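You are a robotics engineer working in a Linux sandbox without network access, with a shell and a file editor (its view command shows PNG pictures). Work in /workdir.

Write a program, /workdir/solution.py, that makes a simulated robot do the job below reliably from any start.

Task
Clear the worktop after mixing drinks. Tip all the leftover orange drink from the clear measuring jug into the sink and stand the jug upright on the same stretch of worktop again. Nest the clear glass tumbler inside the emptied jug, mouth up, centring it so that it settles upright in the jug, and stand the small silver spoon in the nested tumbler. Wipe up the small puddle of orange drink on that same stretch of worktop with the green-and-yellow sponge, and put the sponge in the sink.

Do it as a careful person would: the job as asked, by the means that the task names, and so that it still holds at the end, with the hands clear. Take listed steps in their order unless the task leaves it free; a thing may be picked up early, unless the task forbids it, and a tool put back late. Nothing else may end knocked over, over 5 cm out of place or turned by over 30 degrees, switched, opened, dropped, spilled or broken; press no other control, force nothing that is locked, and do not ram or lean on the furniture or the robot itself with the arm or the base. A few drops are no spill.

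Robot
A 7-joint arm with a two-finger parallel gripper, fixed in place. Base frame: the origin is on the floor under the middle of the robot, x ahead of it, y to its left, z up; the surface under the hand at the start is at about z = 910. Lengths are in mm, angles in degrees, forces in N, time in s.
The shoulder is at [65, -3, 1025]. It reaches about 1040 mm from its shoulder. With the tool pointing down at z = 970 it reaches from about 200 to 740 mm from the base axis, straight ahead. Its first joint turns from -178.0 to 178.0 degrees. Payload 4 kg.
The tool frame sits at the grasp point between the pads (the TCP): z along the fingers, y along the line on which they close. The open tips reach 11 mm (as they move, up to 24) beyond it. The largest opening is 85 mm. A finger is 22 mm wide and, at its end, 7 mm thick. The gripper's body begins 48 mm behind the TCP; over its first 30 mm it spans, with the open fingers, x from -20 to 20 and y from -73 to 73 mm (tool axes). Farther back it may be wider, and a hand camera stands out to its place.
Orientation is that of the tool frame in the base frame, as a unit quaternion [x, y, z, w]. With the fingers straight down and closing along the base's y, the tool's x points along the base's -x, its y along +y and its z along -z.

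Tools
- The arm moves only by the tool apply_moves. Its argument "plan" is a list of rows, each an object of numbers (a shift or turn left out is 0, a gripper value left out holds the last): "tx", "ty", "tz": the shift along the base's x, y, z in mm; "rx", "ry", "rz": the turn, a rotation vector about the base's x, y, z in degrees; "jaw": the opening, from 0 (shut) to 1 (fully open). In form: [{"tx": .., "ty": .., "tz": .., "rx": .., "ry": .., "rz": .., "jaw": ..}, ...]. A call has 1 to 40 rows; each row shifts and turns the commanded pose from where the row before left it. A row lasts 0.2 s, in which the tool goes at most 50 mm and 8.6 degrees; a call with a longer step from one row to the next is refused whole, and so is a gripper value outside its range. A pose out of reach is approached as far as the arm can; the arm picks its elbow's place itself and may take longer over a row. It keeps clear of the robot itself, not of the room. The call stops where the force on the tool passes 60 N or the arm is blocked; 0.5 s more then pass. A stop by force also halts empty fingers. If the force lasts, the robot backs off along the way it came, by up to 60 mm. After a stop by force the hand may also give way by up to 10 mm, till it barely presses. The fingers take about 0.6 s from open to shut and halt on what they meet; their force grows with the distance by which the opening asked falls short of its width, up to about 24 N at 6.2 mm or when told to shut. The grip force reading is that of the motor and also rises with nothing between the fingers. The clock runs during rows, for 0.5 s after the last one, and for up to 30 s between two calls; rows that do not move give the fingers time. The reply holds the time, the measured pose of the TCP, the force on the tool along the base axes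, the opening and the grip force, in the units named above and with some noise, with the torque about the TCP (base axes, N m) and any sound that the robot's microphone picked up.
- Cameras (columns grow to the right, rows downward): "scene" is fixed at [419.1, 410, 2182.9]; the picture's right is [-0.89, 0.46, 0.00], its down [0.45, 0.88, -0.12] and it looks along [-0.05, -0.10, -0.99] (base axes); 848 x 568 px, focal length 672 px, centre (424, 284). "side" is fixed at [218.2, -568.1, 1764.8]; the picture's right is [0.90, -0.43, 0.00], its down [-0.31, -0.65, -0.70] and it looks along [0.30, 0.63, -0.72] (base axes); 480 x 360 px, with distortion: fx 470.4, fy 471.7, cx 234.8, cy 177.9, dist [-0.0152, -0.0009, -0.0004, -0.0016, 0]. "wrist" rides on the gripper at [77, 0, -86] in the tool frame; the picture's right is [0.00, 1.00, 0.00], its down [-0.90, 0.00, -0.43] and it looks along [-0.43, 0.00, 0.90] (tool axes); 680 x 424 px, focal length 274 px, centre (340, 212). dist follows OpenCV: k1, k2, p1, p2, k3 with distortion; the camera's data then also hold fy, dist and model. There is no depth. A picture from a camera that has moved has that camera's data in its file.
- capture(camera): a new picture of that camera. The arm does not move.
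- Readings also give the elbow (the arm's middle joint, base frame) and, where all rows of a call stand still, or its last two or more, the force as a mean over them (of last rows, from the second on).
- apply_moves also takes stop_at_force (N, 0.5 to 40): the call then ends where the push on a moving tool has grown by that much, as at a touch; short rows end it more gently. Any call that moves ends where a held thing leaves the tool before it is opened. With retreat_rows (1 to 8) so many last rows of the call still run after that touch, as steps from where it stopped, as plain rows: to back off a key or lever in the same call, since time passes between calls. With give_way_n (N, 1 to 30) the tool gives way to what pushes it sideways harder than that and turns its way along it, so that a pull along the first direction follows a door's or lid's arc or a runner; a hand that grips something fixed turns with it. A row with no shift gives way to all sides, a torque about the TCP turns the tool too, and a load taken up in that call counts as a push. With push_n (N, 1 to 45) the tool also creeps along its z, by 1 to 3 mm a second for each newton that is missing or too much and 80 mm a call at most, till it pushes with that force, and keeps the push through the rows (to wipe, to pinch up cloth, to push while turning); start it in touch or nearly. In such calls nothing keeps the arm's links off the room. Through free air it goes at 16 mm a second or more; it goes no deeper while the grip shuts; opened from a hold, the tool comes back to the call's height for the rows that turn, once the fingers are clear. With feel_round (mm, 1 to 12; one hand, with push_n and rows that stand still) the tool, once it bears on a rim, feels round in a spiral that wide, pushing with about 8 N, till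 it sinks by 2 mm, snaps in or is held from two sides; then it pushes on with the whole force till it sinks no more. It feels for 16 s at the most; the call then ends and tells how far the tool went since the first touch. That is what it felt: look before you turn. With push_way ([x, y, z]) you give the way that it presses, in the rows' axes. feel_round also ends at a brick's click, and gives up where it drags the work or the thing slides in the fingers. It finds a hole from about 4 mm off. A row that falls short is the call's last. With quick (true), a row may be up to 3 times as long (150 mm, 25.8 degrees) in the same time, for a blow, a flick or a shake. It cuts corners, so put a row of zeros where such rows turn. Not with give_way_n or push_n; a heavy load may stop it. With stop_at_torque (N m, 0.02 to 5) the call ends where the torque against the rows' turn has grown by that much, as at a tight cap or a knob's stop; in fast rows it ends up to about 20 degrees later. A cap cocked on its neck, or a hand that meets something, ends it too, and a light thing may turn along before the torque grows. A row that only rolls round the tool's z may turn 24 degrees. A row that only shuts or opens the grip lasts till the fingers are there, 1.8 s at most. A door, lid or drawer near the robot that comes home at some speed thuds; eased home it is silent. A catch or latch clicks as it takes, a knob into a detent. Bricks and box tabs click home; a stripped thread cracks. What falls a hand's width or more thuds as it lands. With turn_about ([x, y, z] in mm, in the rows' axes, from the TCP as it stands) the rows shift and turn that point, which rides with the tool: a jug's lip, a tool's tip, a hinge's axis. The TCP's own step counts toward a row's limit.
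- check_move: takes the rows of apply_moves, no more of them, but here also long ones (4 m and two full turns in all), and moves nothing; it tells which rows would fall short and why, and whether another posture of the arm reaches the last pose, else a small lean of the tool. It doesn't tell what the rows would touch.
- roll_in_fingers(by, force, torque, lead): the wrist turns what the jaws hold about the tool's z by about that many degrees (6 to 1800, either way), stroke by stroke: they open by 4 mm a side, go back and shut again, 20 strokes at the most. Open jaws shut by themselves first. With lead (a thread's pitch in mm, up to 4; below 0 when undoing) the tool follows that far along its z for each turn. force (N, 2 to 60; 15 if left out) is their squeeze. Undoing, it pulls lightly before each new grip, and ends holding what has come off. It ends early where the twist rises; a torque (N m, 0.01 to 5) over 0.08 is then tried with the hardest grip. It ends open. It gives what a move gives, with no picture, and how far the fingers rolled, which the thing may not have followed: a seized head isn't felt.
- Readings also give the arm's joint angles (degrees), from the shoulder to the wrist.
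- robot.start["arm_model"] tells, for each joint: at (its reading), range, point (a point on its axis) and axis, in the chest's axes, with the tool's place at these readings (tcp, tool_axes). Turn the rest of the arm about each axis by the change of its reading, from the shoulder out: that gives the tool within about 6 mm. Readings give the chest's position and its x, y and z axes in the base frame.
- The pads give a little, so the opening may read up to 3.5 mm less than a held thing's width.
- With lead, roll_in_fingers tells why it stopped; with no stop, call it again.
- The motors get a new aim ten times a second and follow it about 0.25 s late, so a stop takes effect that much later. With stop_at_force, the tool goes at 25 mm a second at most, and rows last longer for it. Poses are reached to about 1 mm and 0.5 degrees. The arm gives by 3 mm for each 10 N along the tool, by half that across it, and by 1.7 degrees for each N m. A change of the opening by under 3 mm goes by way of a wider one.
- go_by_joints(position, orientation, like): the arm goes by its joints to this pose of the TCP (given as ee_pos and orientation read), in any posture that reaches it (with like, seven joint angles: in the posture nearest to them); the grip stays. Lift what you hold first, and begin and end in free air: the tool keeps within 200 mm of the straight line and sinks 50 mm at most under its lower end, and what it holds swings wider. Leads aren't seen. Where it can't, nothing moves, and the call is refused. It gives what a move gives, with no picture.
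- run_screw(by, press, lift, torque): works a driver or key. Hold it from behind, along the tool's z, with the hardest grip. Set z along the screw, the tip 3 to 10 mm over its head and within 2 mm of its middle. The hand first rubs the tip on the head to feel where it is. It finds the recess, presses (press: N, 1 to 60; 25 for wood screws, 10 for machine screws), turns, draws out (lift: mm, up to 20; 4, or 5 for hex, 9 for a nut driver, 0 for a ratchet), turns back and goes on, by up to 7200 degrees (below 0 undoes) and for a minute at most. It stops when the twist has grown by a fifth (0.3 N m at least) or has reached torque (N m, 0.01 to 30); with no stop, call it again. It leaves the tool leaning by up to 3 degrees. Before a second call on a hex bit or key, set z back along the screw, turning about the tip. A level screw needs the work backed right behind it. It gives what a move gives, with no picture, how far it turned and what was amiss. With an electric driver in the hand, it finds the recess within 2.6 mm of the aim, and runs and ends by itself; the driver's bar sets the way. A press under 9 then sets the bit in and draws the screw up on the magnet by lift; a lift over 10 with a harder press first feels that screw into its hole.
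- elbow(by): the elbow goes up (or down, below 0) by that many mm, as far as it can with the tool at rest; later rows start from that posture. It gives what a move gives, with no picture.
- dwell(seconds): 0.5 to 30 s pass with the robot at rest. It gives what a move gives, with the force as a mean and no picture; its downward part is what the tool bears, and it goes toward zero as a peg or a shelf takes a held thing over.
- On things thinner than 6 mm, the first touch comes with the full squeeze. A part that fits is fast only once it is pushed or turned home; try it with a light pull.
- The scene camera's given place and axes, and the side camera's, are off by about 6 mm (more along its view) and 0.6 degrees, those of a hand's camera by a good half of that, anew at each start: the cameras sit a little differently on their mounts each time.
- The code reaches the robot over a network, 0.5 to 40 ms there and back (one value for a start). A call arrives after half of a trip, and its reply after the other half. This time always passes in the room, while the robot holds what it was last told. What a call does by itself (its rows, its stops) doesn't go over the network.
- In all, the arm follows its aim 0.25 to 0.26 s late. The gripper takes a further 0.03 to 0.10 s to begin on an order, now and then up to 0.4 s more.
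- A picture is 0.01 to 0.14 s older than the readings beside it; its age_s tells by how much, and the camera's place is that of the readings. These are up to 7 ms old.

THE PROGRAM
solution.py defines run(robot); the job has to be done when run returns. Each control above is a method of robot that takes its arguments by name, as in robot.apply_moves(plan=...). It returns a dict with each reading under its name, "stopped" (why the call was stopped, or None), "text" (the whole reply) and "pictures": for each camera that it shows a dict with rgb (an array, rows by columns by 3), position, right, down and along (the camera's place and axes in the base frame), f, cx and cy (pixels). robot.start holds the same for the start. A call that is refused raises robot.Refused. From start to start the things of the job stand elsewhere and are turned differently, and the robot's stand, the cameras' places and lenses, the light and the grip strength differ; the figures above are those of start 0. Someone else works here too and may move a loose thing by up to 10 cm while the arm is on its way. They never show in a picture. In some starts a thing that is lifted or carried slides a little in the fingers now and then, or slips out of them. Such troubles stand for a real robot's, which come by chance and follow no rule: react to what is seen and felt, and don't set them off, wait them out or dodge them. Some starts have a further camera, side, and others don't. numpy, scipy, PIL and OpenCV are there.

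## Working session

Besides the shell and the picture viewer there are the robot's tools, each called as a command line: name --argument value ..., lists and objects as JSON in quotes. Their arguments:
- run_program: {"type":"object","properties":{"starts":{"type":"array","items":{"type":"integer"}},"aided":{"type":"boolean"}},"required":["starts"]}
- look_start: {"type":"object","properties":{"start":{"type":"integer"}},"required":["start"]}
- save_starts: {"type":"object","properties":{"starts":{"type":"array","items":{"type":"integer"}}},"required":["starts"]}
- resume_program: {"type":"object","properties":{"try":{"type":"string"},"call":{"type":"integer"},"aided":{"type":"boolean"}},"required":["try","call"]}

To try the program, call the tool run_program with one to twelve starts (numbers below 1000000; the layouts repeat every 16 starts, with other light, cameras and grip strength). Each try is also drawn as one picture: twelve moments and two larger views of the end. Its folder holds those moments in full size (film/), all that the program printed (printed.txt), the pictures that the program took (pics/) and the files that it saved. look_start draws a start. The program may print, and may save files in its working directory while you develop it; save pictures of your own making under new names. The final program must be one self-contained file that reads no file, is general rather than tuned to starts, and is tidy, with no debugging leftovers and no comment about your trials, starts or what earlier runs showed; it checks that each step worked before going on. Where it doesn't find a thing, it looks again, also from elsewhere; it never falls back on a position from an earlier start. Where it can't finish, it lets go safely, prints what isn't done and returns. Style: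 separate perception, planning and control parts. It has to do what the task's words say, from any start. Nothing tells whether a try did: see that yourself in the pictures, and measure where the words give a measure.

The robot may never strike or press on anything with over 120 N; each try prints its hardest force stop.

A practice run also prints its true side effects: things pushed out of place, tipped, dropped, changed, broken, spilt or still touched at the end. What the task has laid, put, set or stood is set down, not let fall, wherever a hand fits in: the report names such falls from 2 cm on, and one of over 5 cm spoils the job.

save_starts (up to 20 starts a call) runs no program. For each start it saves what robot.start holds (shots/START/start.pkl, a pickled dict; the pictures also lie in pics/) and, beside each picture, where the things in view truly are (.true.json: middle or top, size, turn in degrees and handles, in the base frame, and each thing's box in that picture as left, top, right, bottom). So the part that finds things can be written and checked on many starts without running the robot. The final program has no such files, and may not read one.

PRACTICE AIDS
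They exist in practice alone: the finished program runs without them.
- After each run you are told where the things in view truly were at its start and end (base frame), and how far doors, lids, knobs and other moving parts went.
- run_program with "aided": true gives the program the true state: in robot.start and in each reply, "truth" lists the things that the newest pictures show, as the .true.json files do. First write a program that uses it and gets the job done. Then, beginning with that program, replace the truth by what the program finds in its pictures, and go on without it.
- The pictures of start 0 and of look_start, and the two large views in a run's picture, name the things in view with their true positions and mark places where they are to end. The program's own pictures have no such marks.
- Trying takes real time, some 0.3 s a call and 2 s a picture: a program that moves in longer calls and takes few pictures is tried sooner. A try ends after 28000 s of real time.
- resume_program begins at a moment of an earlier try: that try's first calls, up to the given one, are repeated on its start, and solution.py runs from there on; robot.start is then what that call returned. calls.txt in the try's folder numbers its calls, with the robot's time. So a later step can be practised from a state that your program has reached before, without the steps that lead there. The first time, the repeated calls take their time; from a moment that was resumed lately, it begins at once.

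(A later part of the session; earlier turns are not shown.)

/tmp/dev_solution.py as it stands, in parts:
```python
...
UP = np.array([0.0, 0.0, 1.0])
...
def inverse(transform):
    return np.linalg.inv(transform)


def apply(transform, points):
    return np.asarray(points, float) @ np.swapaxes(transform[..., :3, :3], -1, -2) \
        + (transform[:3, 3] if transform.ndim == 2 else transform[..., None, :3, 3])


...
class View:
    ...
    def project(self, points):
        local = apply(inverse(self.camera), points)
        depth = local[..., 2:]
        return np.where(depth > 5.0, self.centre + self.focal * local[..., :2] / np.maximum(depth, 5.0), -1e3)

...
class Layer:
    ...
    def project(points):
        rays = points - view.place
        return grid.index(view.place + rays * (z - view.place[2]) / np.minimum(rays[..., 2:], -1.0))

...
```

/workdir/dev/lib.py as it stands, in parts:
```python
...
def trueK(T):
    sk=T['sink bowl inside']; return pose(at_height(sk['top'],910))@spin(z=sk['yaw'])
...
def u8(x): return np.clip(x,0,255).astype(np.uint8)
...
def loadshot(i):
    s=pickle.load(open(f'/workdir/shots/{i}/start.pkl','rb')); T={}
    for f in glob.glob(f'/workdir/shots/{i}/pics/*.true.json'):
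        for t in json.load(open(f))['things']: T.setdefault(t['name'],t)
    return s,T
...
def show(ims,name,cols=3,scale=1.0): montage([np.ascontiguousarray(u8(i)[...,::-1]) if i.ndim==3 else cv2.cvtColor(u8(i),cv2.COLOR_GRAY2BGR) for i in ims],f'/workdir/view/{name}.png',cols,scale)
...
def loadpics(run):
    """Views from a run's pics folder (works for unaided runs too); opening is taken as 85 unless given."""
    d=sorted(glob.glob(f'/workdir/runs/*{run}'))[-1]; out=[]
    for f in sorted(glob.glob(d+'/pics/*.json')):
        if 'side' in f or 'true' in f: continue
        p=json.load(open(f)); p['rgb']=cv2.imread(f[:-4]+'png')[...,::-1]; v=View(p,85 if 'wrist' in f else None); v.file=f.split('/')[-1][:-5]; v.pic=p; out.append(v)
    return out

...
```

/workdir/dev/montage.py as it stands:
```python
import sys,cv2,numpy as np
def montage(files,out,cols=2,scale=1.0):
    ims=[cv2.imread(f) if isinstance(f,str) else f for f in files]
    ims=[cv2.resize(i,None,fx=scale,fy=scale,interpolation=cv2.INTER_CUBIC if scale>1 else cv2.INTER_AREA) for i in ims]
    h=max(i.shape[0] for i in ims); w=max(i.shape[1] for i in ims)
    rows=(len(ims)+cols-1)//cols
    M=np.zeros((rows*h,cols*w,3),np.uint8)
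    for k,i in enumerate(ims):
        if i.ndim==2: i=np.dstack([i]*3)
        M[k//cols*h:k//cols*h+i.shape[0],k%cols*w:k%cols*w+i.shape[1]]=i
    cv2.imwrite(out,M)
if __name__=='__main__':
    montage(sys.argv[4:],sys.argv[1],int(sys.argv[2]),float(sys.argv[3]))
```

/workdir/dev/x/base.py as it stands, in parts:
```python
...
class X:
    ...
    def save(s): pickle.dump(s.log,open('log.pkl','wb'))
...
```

run_program --starts '[212,213,214,215,216,217,218,219,220,221,222,223]'

```text
start 212: the program ran to its end; ended at 595 s after 246 calls; force stops 0; side effects: none; picture: runs/029_start212/film.png
truly, at the start (base frame, mm): sponge middle [399.0, -347.0, 926.0]; sink bowl inside top [543.0, 200.0, 740.0], turned -90.0 degrees; measuring jug middle [606.0, -542.0, 982.0], turned 9.0 degrees; sink bowl middle [545.0, 200.0, 752.0], turned -90.0 degrees; right sink unit worktop top [538.0, -448.0, 910.0], turned -90.0 degrees; tumbler middle [620.0, -344.0, 956.0], turned 129.0 degrees; spoon middle [391.0, -611.0, 919.0], turned 82.0 degrees; tap spout middle [700.0, 200.0, 1182.0], turned to 0.0 degrees (shut 0.0, open 60.0)
truly, at the end (base frame, mm): sponge middle [504.0, 93.0, 756.0]; sink bowl inside top [543.0, 200.0, 740.0], turned -90.0 degrees; measuring jug middle [593.0, -132.0, 982.0], turned 46.0 degrees; sink bowl middle [545.0, 200.0, 752.0], turned -90.0 degrees; right sink unit worktop top [538.0, -448.0, 910.0], turned -90.0 degrees; tumbler middle [586.0, -146.0, 960.0], turned 107.0 degrees; spoon middle [590.0, -121.0, 1009.0], turned -125.0 degrees; tap spout middle [700.0, 200.0, 1182.0], turned to 0.0 degrees (shut 0.0, open 60.0); tap lever middle [778.0, 140.0, 982.0], turned to -0.0 degrees (shut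 0.0, open 40.0); plug middle [772.0, 390.0, 926.0], turned -90.0 degrees
truly, parts that move: tap spout turns from 0 (shut) to 60 (open) degrees: 0 at the start, 0 to 0 on the way, 0 at the end; sink unit cupboard drawer slides from 0 (shut) to 475 (open) mm: 0 at the start, 0 to 0 on the way, 0 at the end; tap lever turns from 0 (shut) to 40 (open) degrees: -0 at the start, -0 to -0 on the way, -0 at the end; right sink unit sink cupboard door turns from 0 (shut) to 94 (open) degrees: 0 at the start, 0 to 0 on the way, 0 at the end
Trouble: the tumbler has moved
Trouble: the spoon slipped out of the fingers
The job is done.

start 213: the program ran to its end; ended at 587 s after 234 calls; force stops 0; side effects: none; picture: runs/029_start213/film.png
truly, at the start (base frame, mm): sponge middle [565.0, -242.0, 926.0]; sink bowl inside top [593.0, 200.0, 740.0], turned -90.0 degrees; measuring jug middle [598.0, -503.0, 982.0], turned -1.0 degrees; sink bowl middle [595.0, 200.0, 752.0], turned -90.0 degrees; right sink unit worktop top [588.0, -448.0, 910.0], turned -90.0 degrees; tumbler middle [634.0, -364.0, 956.0], turned -170.0 degrees; spoon middle [397.0, -599.0, 919.0], turned 155.0 degrees
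truly, at the end (base frame, mm): sponge middle [554.0, 93.0, 756.0]; sink bowl inside top [593.0, 200.0, 740.0], turned -90.0 degrees; measuring jug middle [442.0, -382.0, 982.0], turned 12.0 degrees; sink bowl middle [595.0, 200.0, 752.0], turned -90.0 degrees; right sink unit worktop top [588.0, -448.0, 910.0], turned -90.0 degrees; tumbler middle [426.0, -385.0, 960.0], turned -179.0 degrees; spoon middle [446.0, -374.0, 1007.0], turned -136.0 degrees; tap spout middle [750.0, 200.0, 1182.0], turned to 0.0 degrees (shut 0.0, open 60.0); tap lever middle [828.0, 140.0, 982.0], turned to -0.0 degrees (shut 0.0, open 40.0); plug middle [822.0, 390.0, 926.0], turned -90.0 degrees
truly, parts that move: sink unit cupboard drawer slides from 0 (shut) to 475 (open) mm: 0 at the start, 0 to 0 on the way, 0 at the end; tap spout turns from 0 (shut) to 60 (open) degrees: 0 at the start, 0 to 0 on the way, 0 at the end; tap lever turns from 0 (shut) to 40 (open) degrees: -0 at the start, -0 to -0 on the way, -0 at the end
Trouble: the spoon is not where it was
Trouble: the spoon is not where it was
The job is done.

start 214: the program ran to its end; ended at 379 s after 163 calls; force stops 0; side effects: none; picture: runs/029_start214/film.png
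truly, at the start (base frame, mm): sponge middle [815.0, 455.0, 926.0]; sink bowl inside top [278.0, 632.0, 740.0], turned -45.0 degrees; measuring jug middle [758.0, 152.0, 982.0], turned 90.0 degrees; sink bowl middle [279.0, 633.0, 752.0], turned -45.0 degrees; right sink unit worktop top [732.0, 170.0, 910.0], turned -45.0 degrees; tumbler middle [595.0, 471.0, 956.0], turned 2.0 degrees; spoon middle [486.0, 101.0, 919.0], turned -153.0 degrees
truly, at the end (base frame, mm): sponge middle [330.0, 527.0, 756.0]; sink bowl inside top [278.0, 632.0, 740.0], turned -45.0 degrees; measuring jug middle [637.0, -3.0, 982.0], turned 90.0 degrees; sink bowl middle [279.0, 633.0, 752.0], turned -45.0 degrees; right sink unit worktop top [732.0, 170.0, 910.0], turned -45.0 degrees; tumbler middle [637.0, -19.0, 960.0], turned -1.0 degrees; spoon middle [647.0, 0.0, 1007.0], turned -121.0 degrees; tap spout middle [389.0, 743.0, 1182.0], turned to 0.0 degrees (shut 0.0, open 60.0); tap lever middle [486.0, 756.0, 982.0], turned to -0.0 degrees (shut 0.0, open 40.0); plug middle [305.0, 928.0, 926.0], turned -45.0 degrees
truly, parts that move: sink unit cupboard drawer slides from 0 (shut) to 475 (open) mm: 0 at the start, 0 to 0 on the way, 0 at the end; tap spout turns from 0 (shut) to 60 (open) degrees: 0 at the start, 0 to 0 on the way, 0 at the end; tap lever turns from 0 (shut) to 40 (open) degrees: -0 at the start, -0 to -0 on the way, -0 at the end
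The job is done.

start 215: the program ran to its end; ended at 449 s after 183 calls; force stops 0; side effects: none; picture: runs/029_start215/film.png
truly, at the start (base frame, mm): sponge middle [894.0, -197.0, 926.0]; sink bowl inside top [643.0, 250.0, 740.0], turned -90.0 degrees; measuring jug middle [706.0, -402.0, 982.0], turned 104.0 degrees; sink bowl middle [645.0, 250.0, 752.0], turned -90.0 degrees; right sink unit worktop top [638.0, -398.0, 910.0], turned -90.0 degrees; tumbler middle [645.0, -175.0, 956.0], turned 166.0 degrees; spoon middle [444.0, -352.0, 919.0], turned 145.0 degrees; tap spout middle [800.0, 250.0, 1182.0], turned to 0.0 degrees (shut 0.0, open 60.0)
truly, at the end (base frame, mm): sponge middle [641.0, 140.0, 756.0]; sink bowl inside top [643.0, 250.0, 740.0], turned -90.0 degrees; measuring jug middle [558.0, -279.0, 982.0], turned 86.0 degrees; sink bowl middle [645.0, 250.0, 752.0], turned -90.0 degrees; right sink unit worktop top [638.0, -398.0, 910.0], turned -90.0 degrees; tumbler middle [557.0, -295.0, 960.0], turned 165.0 degrees; spoon middle [572.0, -281.0, 1006.0], turned -131.0 degrees; tap spout middle [800.0, 250.0, 1182.0], turned to 0.0 degrees (shut 0.0, open 60.0); tap lever middle [878.0, 190.0, 982.0], turned to -0.0 degrees (shut 0.0, open 40.0); plug middle [872.0, 440.0, 926.0], turned -90.0 degrees
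truly, parts that move: tap spout turns from 0 (shut) to 60 (open) degrees: 0 at the start, 0 to 0 on the way, 0 at the end; sink unit cupboard drawer slides from 0 (shut) to 475 (open) mm: 0 at the start, 0 to 0 on the way, 0 at the end; tap lever turns from 0 (shut) to 40 (open) degrees: -0 at the start, -0 to -0 on the way, -0 at the end; right sink unit sink cupboard door turns from 0 (shut) to 94 (open) degrees: 0 at the start, 0 to 0 on the way, 0 at the end
The job is done.

start 216: the program ran to its end; ended at 451 s after 190 calls; force stops 0; side effects: none; picture: runs/029_start216/film.png
truly, at the start (base frame, mm): sponge middle [630.0, 216.0, 926.0]; sink bowl inside top [313.0, 596.0, 740.0], turned -45.0 degrees; measuring jug middle [794.0, 157.0, 982.0], turned -60.0 degrees; sink bowl middle [314.0, 597.0, 752.0], turned -45.0 degrees; right sink unit worktop top [768.0, 135.0, 910.0], turned -45.0 degrees; tumbler middle [778.0, 452.0, 956.0], turned -156.0 degrees; spoon middle [745.0, -204.0, 919.0], turned -84.0 degrees
truly, at the end (base frame, mm): sponge middle [362.0, 492.0, 756.0]; sink bowl inside top [313.0, 596.0, 740.0], turned -45.0 degrees; measuring jug middle [605.0, 5.0, 982.0], turned -57.0 degrees; sink bowl middle [314.0, 597.0, 752.0], turned -45.0 degrees; right sink unit worktop top [768.0, 135.0, 910.0], turned -45.0 degrees; tumbler middle [595.0, 18.0, 960.0], turned -149.0 degrees; spoon middle [610.0, 3.0, 1006.0], turned 133.0 degrees; tap spout middle [424.0, 707.0, 1182.0], turned to 0.0 degrees (shut 0.0, open 60.0); tap lever middle [521.0, 720.0, 982.0], turned to -0.0 degrees (shut 0.0, open 40.0); plug middle [341.0, 892.0, 926.0], turned -45.0 degrees
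truly, parts that move: sink unit cupboard drawer slides from 0 (shut) to 475 (open) mm: 0 at the start, 0 to 0 on the way, 0 at the end; tap spout turns from 0 (shut) to 60 (open) degrees: 0 at the start, 0 to 0 on the way, 0 at the end; tap lever turns from 0 (shut) to 40 (open) degrees: -0 at the start, -0 to -0 on the way, -0 at the end
Trouble: the tumbler is not where it was
The job is done.

start 217: the program ran to its end; ended at 407 s after 170 calls; force stops 0; side effects: none; picture: runs/029_start217/film.png
truly, at the start (base frame, mm): sponge middle [542.0, 350.0, 926.0]; sink bowl inside top [242.0, 596.0, 740.0], turned -45.0 degrees; measuring jug middle [779.0, 152.0, 982.0], turned -82.0 degrees; sink bowl middle [243.0, 597.0, 752.0], turned -45.0 degrees; right sink unit worktop top [697.0, 135.0, 910.0], turned -45.0 degrees; tumbler middle [718.0, 352.0, 956.0], turned -52.0 degrees; spoon middle [597.0, 34.0, 919.0], turned -115.0 degrees
truly, at the end (base frame, mm): sponge middle [293.0, 492.0, 756.0]; sink bowl inside top [242.0, 596.0, 740.0], turned -45.0 degrees; measuring jug middle [660.0, -123.0, 982.0], turned -69.0 degrees; sink bowl middle [243.0, 597.0, 752.0], turned -45.0 degrees; right sink unit worktop top [697.0, 135.0, 910.0], turned -45.0 degrees; tumbler middle [654.0, -108.0, 960.0], turned -58.0 degrees; spoon middle [670.0, -122.0, 1006.0], turned 134.0 degrees; tap spout middle [353.0, 707.0, 1182.0], turned to 0.0 degrees (shut 0.0, open 60.0); tap lever middle [451.0, 720.0, 982.0], turned to -0.0 degrees (shut 0.0, open 40.0); plug middle [270.0, 892.0, 926.0], turned -45.0 degrees
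truly, parts that move: sink unit cupboard drawer slides from 0 (shut) to 475 (open) mm: 0 at the start, 0 to 0 on the way, 0 at the end; tap spout turns from 0 (shut) to 60 (open) degrees: 0 at the start, 0 to 0 on the way, 0 at the end; tap lever turns from 0 (shut) to 40 (open) degrees: -0 at the start, -0 to -0 on the way, -0 at the end; right sink unit sink cupboard door turns from 0 (shut) to 94 (open) degrees: 0 at the start, 0 to 0 on the way, 0 at the end
The job is done.

start 218: the program ran to its end; ended at 354 s after 147 calls; force stops 0; side effects: none; picture: runs/029_start218/film.png
truly, at the start (base frame, mm): sponge middle [663.0, 288.0, 926.0]; sink bowl inside top [278.0, 561.0, 740.0], turned -45.0 degrees; measuring jug middle [795.0, 145.0, 982.0], turned -45.0 degrees; sink bowl middle [279.0, 562.0, 752.0], turned -45.0 degrees; right sink unit worktop top [732.0, 99.0, 910.0], turned -45.0 degrees; tumbler middle [660.0, 74.0, 956.0], turned 69.0 degrees; spoon middle [824.0, -204.0, 919.0], turned -82.0 degrees
truly, at the end (base frame, mm): sponge middle [329.0, 457.0, 756.0]; sink bowl inside top [278.0, 561.0, 740.0], turned -45.0 degrees; measuring jug middle [598.0, -90.0, 982.0], turned -65.0 degrees; sink bowl middle [279.0, 562.0, 752.0], turned -45.0 degrees; right sink unit worktop top [732.0, 99.0, 910.0], turned -45.0 degrees; tumbler middle [590.0, -76.0, 960.0], turned 73.0 degrees; spoon middle [602.0, -97.0, 1008.0], turned 95.0 degrees; tap spout middle [389.0, 672.0, 1182.0], turned to 0.0 degrees (shut 0.0, open 60.0); tap lever middle [486.0, 685.0, 982.0], turned to -0.0 degrees (shut 0.0, open 40.0); plug middle [305.0, 857.0, 926.0], turned -45.0 degrees
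truly, parts that move: sink unit cupboard drawer slides from 0 (shut) to 475 (open) mm: 0 at the start, 0 to 0 on the way, 0 at the end; tap spout turns from 0 (shut) to 60 (open) degrees: 0 at the start, 0 to 0 on the way, 0 at the end; tap lever turns from 0 (shut) to 40 (open) degrees: -0 at the start, -0 to -0 on the way, -0 at the end
The job is done.

start 219: the program ran to its end; ended at 438 s after 182 calls; force stops 0; side effects: none; picture: runs/029_start219/film.png
truly, at the start (base frame, mm): sponge middle [696.0, -236.0, 926.0]; sink bowl inside top [543.0, 200.0, 740.0], turned -90.0 degrees; measuring jug middle [595.0, -471.0, 982.0], turned 92.0 degrees; sink bowl middle [544.0, 200.0, 752.0], turned -90.0 degrees; right sink unit worktop top [538.0, -447.0, 910.0], turned -90.0 degrees; tumbler middle [521.0, -234.0, 956.0], turned -126.0 degrees; spoon middle [365.0, -533.0, 919.0], turned -172.0 degrees
truly, at the end (base frame, mm): sponge middle [509.0, 89.0, 756.0]; sink bowl inside top [543.0, 200.0, 740.0], turned -90.0 degrees; measuring jug middle [459.0, -439.0, 982.0], turned 2.0 degrees; sink bowl middle [544.0, 200.0, 752.0], turned -90.0 degrees; right sink unit worktop top [538.0, -447.0, 910.0], turned -90.0 degrees; tumbler middle [445.0, -440.0, 960.0], turned -121.0 degrees; spoon middle [464.0, -447.0, 1007.0], turned 165.0 degrees; tap spout middle [700.0, 200.0, 1182.0], turned to 0.0 degrees (shut 0.0, open 60.0); tap lever middle [778.0, 140.0, 982.0], turned to -0.0 degrees (shut 0.0, open 40.0); plug middle [772.0, 390.0, 926.0], turned -90.0 degrees
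truly, parts that move: sink unit cupboard drawer slides from 0 (shut) to 475 (open) mm: 0 at the start, 0 to 0 on the way, 0 at the end; tap spout turns from 0 (shut) to 60 (open) degrees: 0 at the start, 0 to 0 on the way, 0 at the end; tap lever turns from 0 (shut) to 40 (open) degrees: -0 at the start, -0 to -0 on the way, -0 at the end; spray bottle trigger turns from 0 (shut) to 20 (open) degrees: -0 at the start, -0 to -0 on the way, -0 at the end; right sink unit sink cupboard door turns from 0 (shut) to 94 (open) degrees: 0 at the start, 0 to 0 on the way, 0 at the end
The job is done.

start 220: the program ran to its end; ended at 612 s after 244 calls; force stops 0; side effects: none; picture: runs/029_start220/film.png
truly, at the start (base frame, mm): sponge middle [596.0, -50.0, 927.0]; sink bowl inside top [593.0, 250.0, 740.0], turned -90.0 degrees; measuring jug middle [666.0, -358.0, 982.0], turned -177.0 degrees; sink bowl middle [595.0, 250.0, 752.0], turned -90.0 degrees; right sink unit worktop top [588.0, -398.0, 910.0], turned -90.0 degrees; tumbler middle [606.0, -153.0, 956.0], turned -58.0 degrees; spoon middle [501.0, -393.0, 919.0], turned 67.0 degrees
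truly, at the end (base frame, mm): sponge middle [557.0, 140.0, 756.0]; sink bowl inside top [593.0, 250.0, 740.0], turned -90.0 degrees; measuring jug middle [375.0, -361.0, 982.0], turned -85.0 degrees; sink bowl middle [595.0, 250.0, 752.0], turned -90.0 degrees; right sink unit worktop top [588.0, -398.0, 910.0], turned -90.0 degrees; tumbler middle [381.0, -355.0, 960.0], turned -53.0 degrees; spoon middle [372.0, -375.0, 1011.0], turned 42.0 degrees; tap spout middle [750.0, 250.0, 1182.0], turned to 0.0 degrees (shut 0.0, open 60.0); tap lever middle [828.0, 190.0, 982.0], turned to -0.0 degrees (shut 0.0, open 40.0); plug middle [822.0, 440.0, 926.0], turned -90.0 degrees
truly, parts that move: tap spout turns from 0 (shut) to 60 (open) degrees: 0 at the start, 0 to 0 on the way, 0 at the end; tap lever turns from 0 (shut) to 40 (open) degrees: -0 at the start, -0 to -0 on the way, -0 at the end; sink unit cupboard drawer slides from 0 (shut) to 475 (open) mm: 0 at the start, 0 to 0 on the way, 0 at the end
Trouble: something has come into the hand's way
Trouble: the spoon is not where it was
The job is done.

start 221: the program ran to its end; ended at 371 s after 153 calls; force stops 0; side effects: none; picture: runs/029_start221/film.png
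truly, at the start (base frame, mm): sponge middle [580.0, 475.0, 926.0]; sink bowl inside top [242.0, 596.0, 740.0], turned -45.0 degrees; measuring jug middle [663.0, 242.0, 982.0], turned -124.0 degrees; sink bowl middle [243.0, 597.0, 752.0], turned -45.0 degrees; right sink unit worktop top [697.0, 135.0, 910.0], turned -45.0 degrees; tumbler middle [459.0, 349.0, 956.0], turned 26.0 degrees; spoon middle [622.0, -136.0, 919.0], turned -5.0 degrees; tap spout middle [353.0, 707.0, 1182.0], turned to 0.0 degrees (shut 0.0, open 60.0)
truly, at the end (base frame, mm): sponge middle [294.0, 493.0, 756.0]; sink bowl inside top [242.0, 596.0, 740.0], turned -45.0 degrees; measuring jug middle [576.0, 50.0, 982.0], turned -52.0 degrees; sink bowl middle [243.0, 597.0, 752.0], turned -45.0 degrees; right sink unit worktop top [697.0, 135.0, 910.0], turned -45.0 degrees; tumbler middle [564.0, 61.0, 960.0], turned 23.0 degrees; spoon middle [582.0, 51.0, 1006.0], turned 150.0 degrees; tap spout middle [353.0, 707.0, 1182.0], turned to 0.0 degrees (shut 0.0, open 60.0); tap lever middle [451.0, 720.0, 982.0], turned to -0.0 degrees (shut 0.0, open 40.0); plug middle [270.0, 892.0, 926.0], turned -45.0 degrees
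truly, parts that move: tap spout turns from 0 (shut) to 60 (open) degrees: 0 at the start, 0 to 0 on the way, 0 at the end; sink unit cupboard drawer slides from 0 (shut) to 475 (open) mm: 0 at the start, 0 to 0 on the way, 0 at the end; tap lever turns from 0 (shut) to 40 (open) degrees: -0 at the start, -0 to -0 on the way, -0 at the end
The job is done.

start 222: the program ran to its end; ended at 463 s after 194 calls; force stops 0; side effects: none; picture: runs/029_start222/film.png
truly, at the start (base frame, mm): sponge middle [580.0, 407.0, 926.0]; sink bowl inside top [278.0, 631.0, 740.0], turned -45.0 degrees; measuring jug middle [777.0, 150.0, 982.0], turned -15.0 degrees; sink bowl middle [279.0, 633.0, 752.0], turned -45.0 degrees; right sink unit worktop top [732.0, 170.0, 910.0], turned -45.0 degrees; tumbler middle [701.0, 504.0, 956.0], turned -13.0 degrees; spoon middle [637.0, -9.0, 919.0], turned 15.0 degrees; tap spout middle [389.0, 743.0, 1182.0], turned to 0.0 degrees (shut 0.0, open 60.0)
truly, at the end (base frame, mm): sponge middle [330.0, 528.0, 756.0]; sink bowl inside top [278.0, 631.0, 740.0], turned -45.0 degrees; measuring jug middle [633.0, 125.0, 982.0], turned -46.0 degrees; sink bowl middle [279.0, 633.0, 752.0], turned -45.0 degrees; right sink unit worktop top [732.0, 170.0, 910.0], turned -45.0 degrees; tumbler middle [626.0, 133.0, 960.0], turned 4.0 degrees; spoon middle [632.0, 153.0, 1006.0], turned -106.0 degrees; tap spout middle [389.0, 743.0, 1182.0], turned to 0.0 degrees (shut 0.0, open 60.0); tap lever middle [486.0, 755.0, 982.0], turned to -0.0 degrees (shut 0.0, open 40.0); plug middle [305.0, 928.0, 926.0], turned -45.0 degrees
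truly, parts that move: tap spout turns from 0 (shut) to 60 (open) degrees: 0 at the start, 0 to 0 on the way, 0 at the end; sink unit cupboard drawer slides from 0 (shut) to 475 (open) mm: 0 at the start, 0 to 0 on the way, 0 at the end; tap lever turns from 0 (shut) to 40 (open) degrees: -0 at the start, -0 to -0 on the way, -0 at the end; right sink unit sink cupboard door turns from 0 (shut) to 94 (open) degrees: 0 at the start, 0 to 0 on the way, 0 at the end
Trouble: the tumbler has moved
The job is done.

start 223: the program ran to its end; ended at 612 s after 254 calls; force stops 0; side effects: none; picture: runs/029_start223/film.png
truly, at the start (base frame, mm): sponge middle [558.0, -321.0, 926.0]; sink bowl inside top [593.0, 200.0, 740.0], turned -90.0 degrees; measuring jug middle [522.0, -519.0, 982.0], turned -79.0 degrees; sink bowl middle [595.0, 200.0, 752.0], turned -90.0 degrees; right sink unit worktop top [588.0, -448.0, 910.0], turned -90.0 degrees; tumbler middle [680.0, -404.0, 956.0], turned -155.0 degrees; spoon middle [324.0, -440.0, 919.0], turned 86.0 degrees
truly, at the end (base frame, mm): sponge middle [553.0, 89.0, 756.0]; sink bowl inside top [593.0, 200.0, 740.0], turned -90.0 degrees; measuring jug middle [613.0, -167.0, 982.0], turned -77.0 degrees; sink bowl middle [595.0, 200.0, 752.0], turned -90.0 degrees; right sink unit worktop top [588.0, -448.0, 910.0], turned -90.0 degrees; tumbler middle [610.0, -152.0, 960.0], turned -137.0 degrees; spoon middle [624.0, -167.0, 1007.0], turned 134.0 degrees; tap spout middle [750.0, 200.0, 1182.0], turned to 0.0 degrees (shut 0.0, open 60.0); tap lever middle [828.0, 140.0, 982.0], turned to -0.0 degrees (shut 0.0, open 40.0); plug middle [822.0, 390.0, 926.0], turned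 -90.0 degrees
truly, parts that move: tap spout turns from 0 (shut) to 60 (open) degrees: 0 at the start, 0 to 0 on the way, 0 at the end; sink unit cupboard drawer slides from 0 (shut) to 475 (open) mm: 0 at the start, 0 to 0 on the way, 0 at the end; tap lever turns from 0 (shut) to 40 (open) degrees: -0 at the start, -0 to -0 on the way, -0 at the end; right sink unit sink cupboard door turns from 0 (shut) to 94 (open) degrees: 0 at the start, 0 to 0 on the way, 0 at the end
Trouble: the jug slipped out of the fingers
Trouble: the jug is not where it was
The job is done.
```

View /workdir/runs/029_start220/film.png

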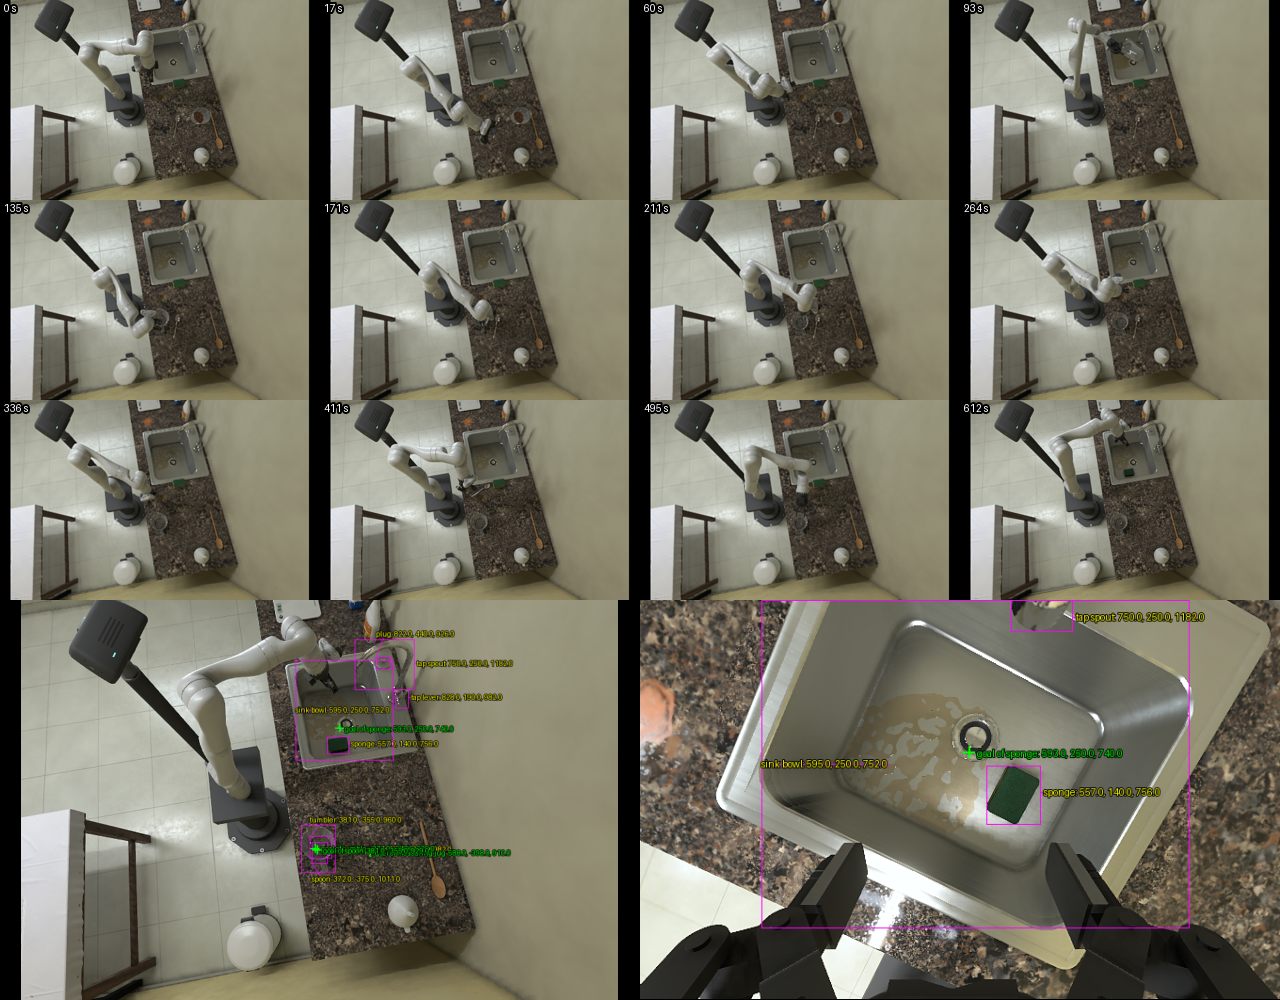

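View /workdir/runs/029_start223/film.png

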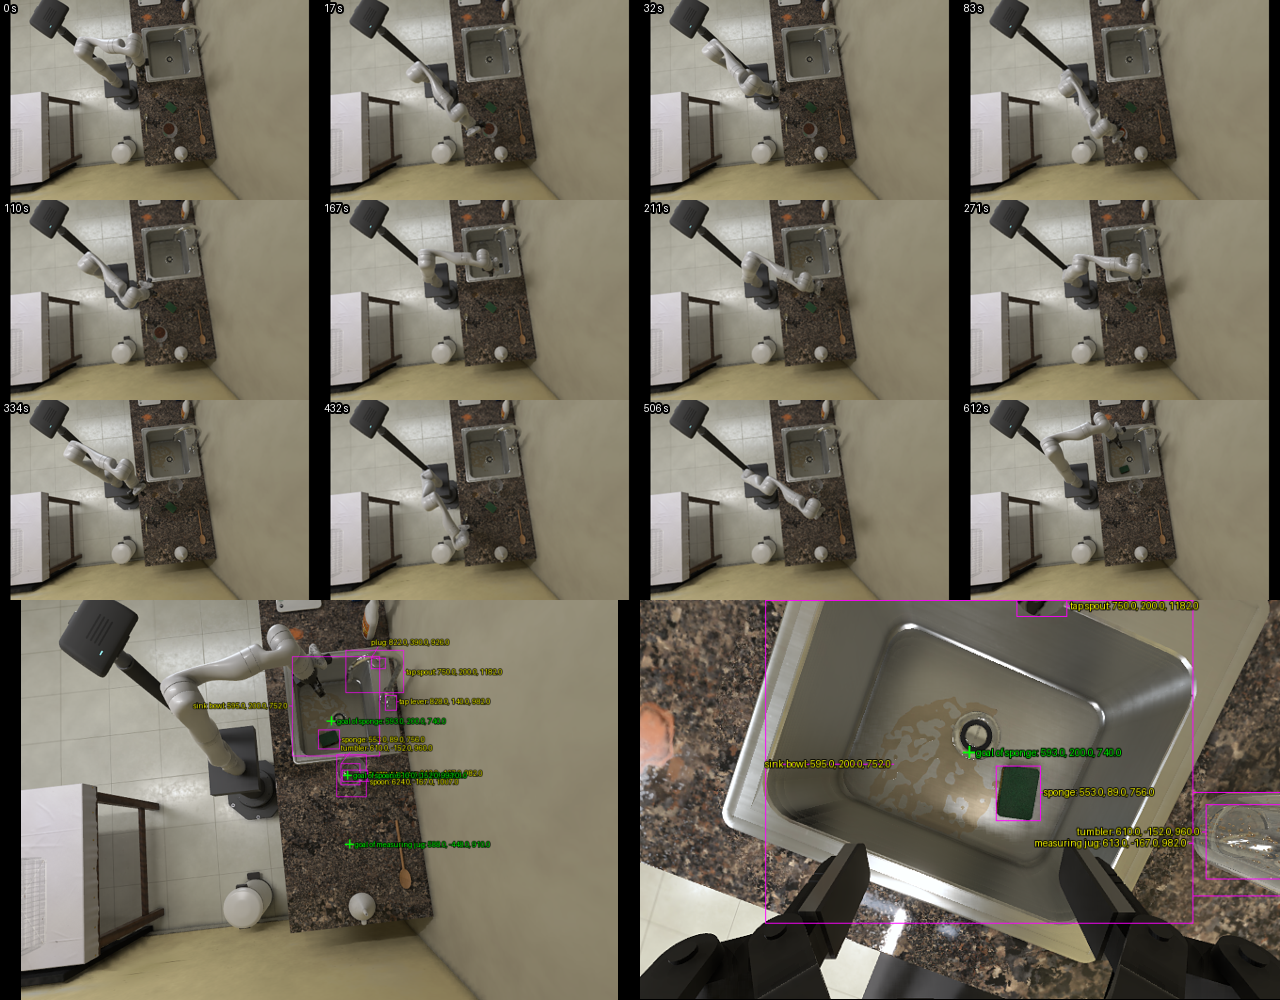

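```bash
cd /workdir; sed -n '/def loadpics/,$p' dev/lib.py; ls runs/029_start220/pics/*.png | wc -l
```

```text
def loadpics(run):
    """Views from a run's pics folder (works for unaided runs too); opening is taken as 85 unless given."""
    d=sorted(glob.glob(f'/workdir/runs/*{run}'))[-1]; out=[]
    for f in sorted(glob.glob(d+'/pics/*.json')):
        if 'side' in f or 'true' in f: continue
        p=json.load(open(f)); p['rgb']=cv2.imread(f[:-4]+'png')[...,::-1]; v=View(p,85 if 'wrist' in f else None); v.file=f.split('/')[-1][:-5]; v.pic=p; out.append(v)
    return out

SURV=RUNS+['start%d'%n for n in (98,99,100,101,102,103,104,106,107,109,110,111)]
69
```

```bash
cd /workdir/dev; cat > final.py <<'E'
from lib import *
J={212:(586,-146),213:(426,-385),214:(637,-19),215:(557,-295),216:(595,18),217:(654,-108),218:(590,-76),219:(445,-440),220:(381,-355),221:(564,61),222:(626,133),223:(610,-152)}
def crop(v,p,mm,label):
    c=v.project(p[None])[0]; r=mm*274/apply(inverse(v.camera),p)[2]
    M=np.array([[100/r,0,100-c[0]*100/r],[0,100/r,100-c[1]*100/r]]); im=cv2.warpAffine(u8(v.rgb),M,(200,200),flags=cv2.INTER_CUBIC)
    return cv2.putText(np.ascontiguousarray(im),label,(3,14),0,0.45,(255,255,0),1)
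def sees(v,p,m=40):
    c=v.project(p[None])[0]; return apply(inverse(v.camera),p)[2]>50 and m<c[0]<680-m and m<c[1]<250
ims=[]
for n,xy in J.items():
    s,T=loadshot(n%16); K=trueK(T); V=[v for v in loadpics('029_start%d'%n) if 'wrist' in v.file]; p=apply(K,[392,-160,0.]); j=np.array([*xy,1030.])
    d=lambda v,p:np.linalg.norm(v.place-p)
    a=min([v for v in V[1:8] if sees(v,p)],key=lambda v:d(v,p)); b=V[-3]
    c=[v for v in V[:-3] if sees(v,j,100) and abs(d(v,j-20*UP)-290)<75 and np.abs(v.project(j[None])[0]-[340,175]).max()<45][-1]
    ims+=[crop(a,p,75,'%d before'%n),crop(b,p,75,'after'),crop(c,j,105,c.file)]
show(ims,'final',6)
E
python3 final.py
```

```text
(no output)
```

View /workdir/view/final.png

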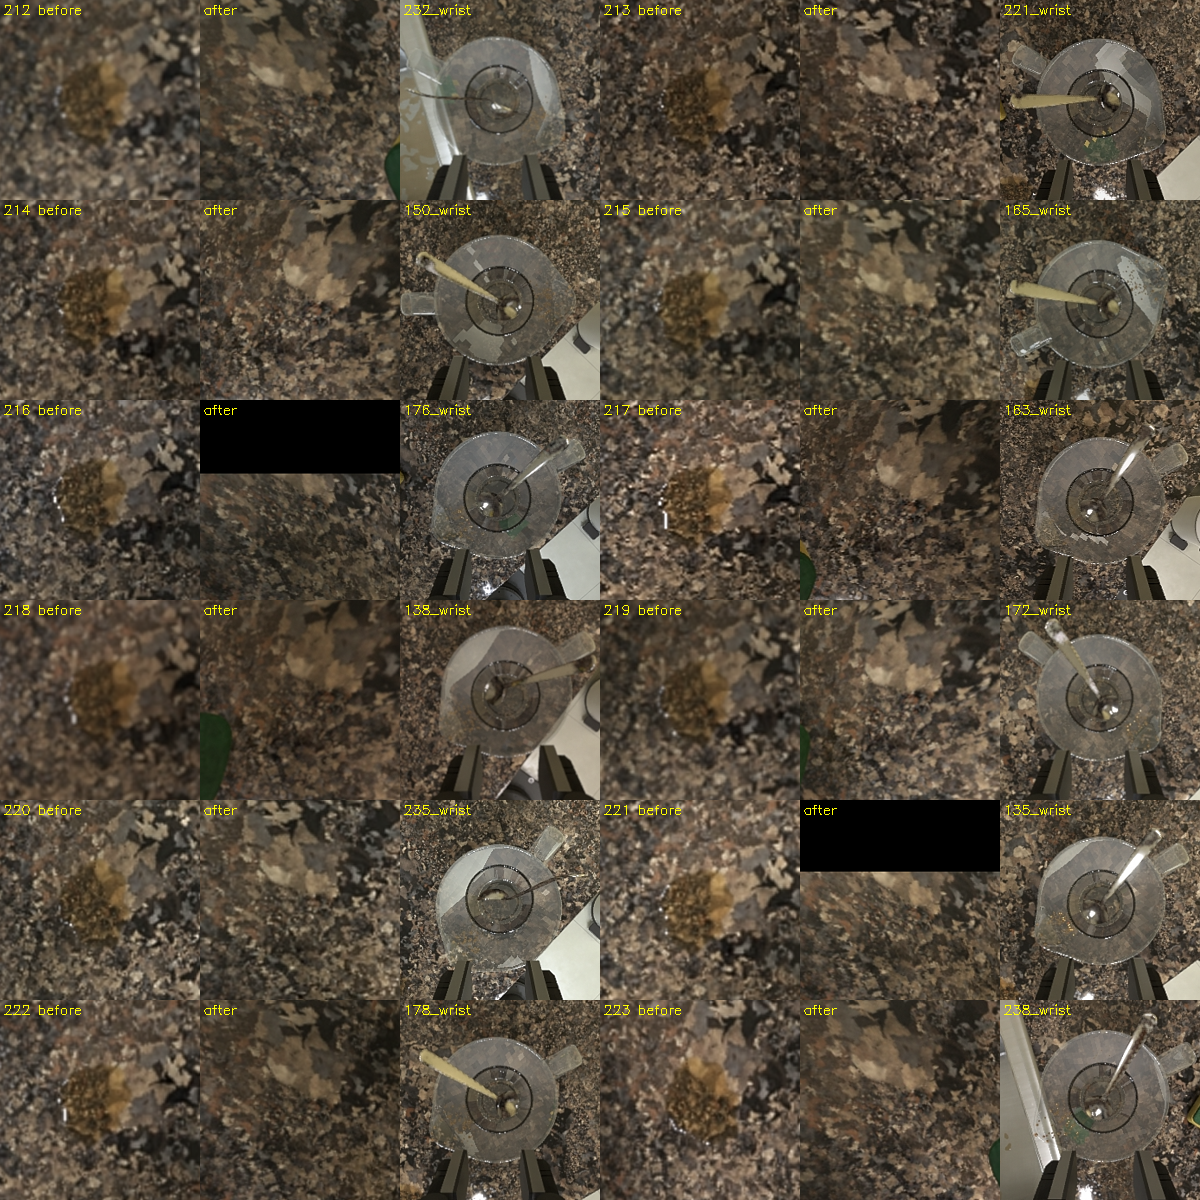

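```bash
cd /workdir; for r in 220 213 223; do echo "== $r"; ls runs/029_start$r/pics/*.png | sed 's/.*\///; s/_wrist.png//; s/_scene.png/S/; s/_side.png/side/' | tr '\n' ' '; echo; awk '{printf "%s:%s:%s ",$1,$2,substr($4,1,1)}' runs/029_start$r/calls.txt | cut -c1-2100; echo; done
```

```text
== 220
000S 000side 000 001S 005 008 012 014 016 020 022 023S 028 031 038 041 048 051 058 067 069 076 079 086 092 102 104 109 111 113 116 117S 122 124 127 134 138 140 144 150 154 157 162 166 168 175 179 181 185 187 189 192 195 196S 202 204 211 215 219 231 235 241 243 249 251 261 264 268 279 
1:0.1:c 2:5.4:g 3:8.6:g 4:8.6:c 5:10.9:g 6:10.9:c 7:14.1:g 8:17.1:g 9:17.1:c 10:19.5:g 11:19.5:c 12:21.4:g 13:21.4:c 14:24.1:g 15:26.8:g 16:26.8:c 17:28.4:g 18:28.4:c 19:28.4:c 20:59.5:a 21:60.5:d 22:63.6:g 23:63.6:c 24:66.7:a 25:66.7:c 26:68.9:a 27:69.8:a 28:70.8:d 29:71.9:a 30:74.6:a 31:74.7:c 32:82.8:a 33:82.8:c 34:87.8:a 35:93.5:a 36:97.0:d 37:102.7:a 38:102.7:c 39:114.0:a 40:114.1:c 41:122.6:a 42:124.1:a 43:125.3:a 44:126.3:d 45:128.4:a 46:128.4:c 47:134.7:a 48:135.7:d 49:138.7:g 50:141.4:g 51:144.1:g 52:145.6:g 53:145.6:c 54:148.0:a 55:148.0:c 56:149.8:a 57:151.2:a 58:152.2:d 59:153.2:a 60:154.3:a 61:154.3:c 62:161.8:a 63:161.8:c 64:170.8:a 65:174.1:a 66:175.2:a 67:176.2:d 68:179.7:a 69:179.7:c 70:184.2:a 71:185.2:d 72:187.9:g 73:190.3:g 74:190.3:c 75:199.7:a 76:203.8:a 77:205.5:a 78:208.6:g 79:211.4:g 80:214.3:g 81:217.2:g 82:217.2:c 83:220.2:g 84:220.2:c 85:223.8:g 86:227.1:g 87:228.3:g 88:228.3:c 89:230.5:g 90:230.5:c 91:232.3:g 92:232.3:c 93:235.8:g 94:235.8:c 95:235.9:c 96:264.0:a 97:265.0:d 98:267.6:g 99:267.6:c 100:275.5:a 101:275.5:c 102:279.8:a 103:279.9:c 104:282.8:a 105:285.5:a 106:286.4:a 107:287.4:d 108:288.5:a 109:289.8:a 110:289.8:c 111:293.5:g 112:295.4:g 113:295.4:c 114:303.1:a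 115:303.1:c 116:309.5:a 117:311.6:a 118:311.6:c 119:314.7:g 120:317.6:g 121:320.5:g 122:323.4:g 123:326.4:g 124:326.4:c 125:335.8:a 126:336.7:a 127:336.7:c 128:342.9:a 129:345.0:a 130:345.0:c 131:350.5:g 132:352.8:g 133:355.1:g 134:355.1:c 135:361.3:a 136:362.4:a 137:364.6:a 138:364.6:c 139:369.4:g 140:369.4:c 141:375.0:a 142:376.3:a 143:377.2:a 144:378.2:d 145:380.3:a 146:380.4:c 147:384.5:a 148:386.8:g 149:389.0:g 150:389.0:c 151:391.3:g 152:391.3:c 153:393.7:g 154:395.9:g 155:395.9:c 156:398.1:g 157:398.1:c 158:399.9:g 159:399.9:c 160:402.7:g 161:405.3:g 162:405.3:c 163:408.2:g 164:410.9:g 165:410.9:c 166:410.9:c 167:440.3:a 168:441.3:d 169:444.5:g 170:447.6:g 171:447.6:c 172:452.4:a 173:452.4:c 174:455.6:a 175:458.0:a 176:459.2:a 177:460.2:d 178:461.1:a 179:462.8:a 180:462.8:c 181:467.9:g 182:469.2:g 183:469.2:c 184:473.3:g 185:476.7:g 186:478.6:g 187:478.6:c 188:

== 213
000S 000side 000 001S 005 008 012 014 016 021 023 024S 032 035 042 045 053 056 063 069 072 074 081 083 090 097 100 104 107 111 113 116 118 119S 129 131 133 141 146 148 152 157 163 168 170 172 174 176 180 183 184S 189 191 198 202 205 216 221 227 229 231 237 241 252 255 258 270 
1:0.1:c 2:5.8:g 3:8.9:g 4:8.9:c 5:11.2:g 6:11.2:c 7:14.4:g 8:17.3:g 9:17.4:c 10:19.8:g 11:19.8:c 12:22.3:g 13:22.4:c 14:25.9:g 15:28.5:g 16:28.6:c 17:30.5:g 18:30.5:c 19:30.6:c 20:61.7:a 21:62.8:d 22:65.6:g 23:68.3:g 24:70.9:g 25:71.0:c 26:74.2:a 27:74.2:c 28:76.6:a 29:77.8:a 30:78.8:d 31:80.0:a 32:82.7:a 33:82.8:c 34:92.5:a 35:92.5:c 36:98.1:a 37:103.9:a 38:107.4:d 39:113.2:a 40:113.2:c 41:125.4:a 42:125.5:c 43:130.1:a 44:132.1:a 45:133.1:a 46:134.1:d 47:136.3:a 48:136.3:c 49:140.6:a 50:141.7:d 51:143.9:g 52:146.0:g 53:146.0:c 54:153.2:a 55:153.2:c 56:155.7:a 57:155.7:c 58:157.5:a 59:159.0:a 60:160.0:d 61:161.0:a 62:162.1:a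 63:162.2:c 64:169.3:a 65:169.4:c 66:178.2:a 67:181.3:a 68:182.3:a 69:183.3:d 70:186.9:a 71:186.9:c 72:190.5:a 73:191.5:d 74:194.3:g 75:197.0:g 76:199.6:g 77:199.7:c 78:206.3:a 79:206.4:c 80:210.9:a 81:214.0:g 82:217.0:g 83:217.1:c 84:220.3:g 85:220.3:c 86:223.8:g 87:227.2:g 88:228.4:g 89:228.5:c 90:230.6:g 91:230.6:c 92:232.4:g 93:232.5:c 94:236.1:g 95:236.1:c 96:236.3:c 97:265.3:a 98:266.3:d 99:269.9:g 100:273.2:g 101:276.5:g 102:279.9:g 103:283.2:g 104:283.2:c 105:289.1:a 106:289.1:c 107:293.2:a 108:293.3:c 109:296.3:a 110:298.9:a 111:299.9:a 112:300.9:d 113:302.0:a 114:303.3:a 115:303.4:c 116:307.3:g 117:310.4:g 118:313.6:g 119:313.6:c 120:320.5:a 121:320.5:c 122:326.2:a 123:327.4:a 124:329.6:a 125:329.6:c 126:334.6:g 127:336.8:g 128:338.9:g 129:338.9:c 130:345.1:a 131:346.3:a 132:347.7:a 133:348.7:d 134:350.8:a 135:350.9:c 136:355.7:a 137:358.2:g 138:360.6:g 139:360.7:c 140:363.0:g 141:363.1:c 142:367.0:g 143:367.0:c 144:369.2:g 145:369.3:c 146:371.2:g 147:371.2:c 148:374.1:g 149:376.7:g 150:376.7:c 151:379.3:g 152:381.4:g 153:381.5:c 154:381.5:c 155:411.1:a 156:412.1:d 157:415.0:g 158:415.0:c 159:419.3:a 160:419.3:c 161:421.9:a 162:424.5:a 163:425.6:a 164:426.6:d 165:427.6:a 166:429.4:a 167:429.4:c 168:432.4:g 169:435.2:g 170:435.3:c 171:439.0:g 172:442.0:g 173:442.1:c 174:451.3:a 175:453.1:a 176:454.1:a 177:455.1:d 178:459.1:a 179:460.4:g 180:463.6:g 181:466.8:g 182:468.6:g 183:468.7:c 184:471.9:g 185:474.8:g 186:477.8:g 187:479.2:g 188:

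== 223
000S 000side 000 001S 007 009 013 016 018 022 024 025S 030 033 040 047 049 054 057 059 062 063S 069 072 078 081 087 090 097 101 104 110 113 119 124 126 132 135 137 140 142 149 154 156 158 161 163 166 169 170S 176 178 184 187 193 200 202 210 215 220 232 234 238 243 245 247 253 257 270 272 276 278 289 
1:0.1:c 2:5.3:g 3:8.3:g 4:11.2:g 5:11.2:c 6:13.6:g 7:13.6:c 8:16.7:g 9:19.6:g 10:19.6:c 11:22.0:g 12:22.0:c 13:23.7:g 14:23.7:c 15:26.5:g 16:29.1:g 17:29.1:c 18:31.7:g 19:31.7:c 20:31.8:c 21:62.9:a 22:63.9:d 23:67.0:g 24:67.0:c 25:70.1:a 26:70.1:c 27:72.2:a 28:73.3:a 29:74.3:d 30:75.5:a 31:77.0:a 32:77.0:c 33:83.2:a 34:85.0:a 35:87.4:g 36:89.8:g 37:89.8:c 38:92.9:g 39:93.0:c 40:96.4:g 41:99.7:g 42:101.0:g 43:101.0:c 44:103.1:g 45:103.1:c 46:105.5:g 47:105.5:c 48:109.8:g 49:109.8:c 50:110.0:c 51:141.2:a 52:142.2:d 53:145.2:g 54:147.9:g 55:147.9:c 56:151.2:a 57:151.2:c 58:153.3:a 59:154.5:a 60:155.5:d 61:156.6:a 62:158.2:a 63:158.2:c 64:167.4:a 65:167.4:c 66:173.8:a 67:179.5:a 68:183.0:d 69:188.9:a 70:188.9:c 71:199.7:a 72:199.7:c 73:204.1:a 74:206.1:a 75:207.4:a 76:208.5:d 77:210.6:a 78:210.6:c 79:216.1:a 80:217.1:d 81:219.6:g 82:219.6:c 83:222.0:a 84:222.0:c 85:223.8:a 86:225.3:a 87:226.3:d 88:227.4:a 89:228.7:a 90:228.7:c 91:236.3:a 92:236.3:c 93:240.5:a 94:242.4:a 95:243.3:a 96:244.4:d 97:246.5:a 98:246.5:c 99:250.4:a 100:251.4:d 101:254.0:g 102:254.1:c 103:256.4:a 104:256.5:c 105:258.2:a 106:259.7:a 107:260.7:d 108:261.6:a 109:262.8:a 110:262.8:c 111:270.7:a 112:270.7:c 113:279.2:a 114:279.2:c 115:286.6:a 116:286.7:c 117:293.8:a 118:293.8:c 119:297.2:a 120:299.0:a 121:299.9:a 122:301.0:d 123:303.1:a 124:303.1:c 125:304.9:a 126:308.0:g 127:310.8:g 128:313.7:g 129:313.7:c 130:315.3:g 131:315.4:c 132:318.5:g 133:318.5:c 134:320.9:g 135:320.9:c 136:323.4:g 137:323.4:c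 138:327.1:g 139:329.7:g 140:329.7:c 141:332.0:g 142:334.2:g 143:334.2:c 144:334.3:c 145:365.0:a 146:366.0:d 147:368.8:g 148:371.3:g 149:371.3:c 150:373.7:a 151:373.8:c 152:375.5:a 153:377.0:a 154:378.0:d 155:378.9:a 156:380.1:a 157:380.1:c 158:388.4:a 159:388.5:c 160:397.1:a 161:400.4:a 162:401.3:a 163:402.3:d 164:405.8:a 165:405.9:c 166:410.3:a 167:411.3:d 168:414.2:g 169:417.0:g 170:419.7:g 171:419.7:c 172:423.8:a 173:423.8:c 174:426.5:a 175:429.2:a 176:430.1:a 177:431.1:d 178:432.2:a 179:434.0:a 180:434.1:c 181:437.9:g 182:441.0:g 183:444.1:g 184:447.2:g 185:447.2:c 186:451.6:g 187:455.6:g 188:457.
```

```bash
cd /workdir; cat > /tmp/m.py <<'E'
import sys
from PIL import Image, ImageDraw
names=sys.argv[1:]; cols=3; W,H=510,318
im=Image.new('RGB',(W*cols,H*((len(names)+cols-1)//cols)))
for i,n in enumerate(names):
    r,k=n.split(':'); p=Image.open(f'runs/029_start{r}/pics/{k}_wrist.png').convert('RGB').resize((W,H))
    ImageDraw.Draw(p).text((5,5),n,fill=(255,255,0)); im.paste(p,((i%cols)*W,(i//cols)*H))
im.save('view/m.png')
E
python3 /tmp/m.py 220:086 220:092 220:175 213:097 213:100 213:163 223:140 223:142 223:149; printf 'def run(robot):\n    print(robot.start["text"][:500])\n' > solution.py
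```

```text
(no output)
```

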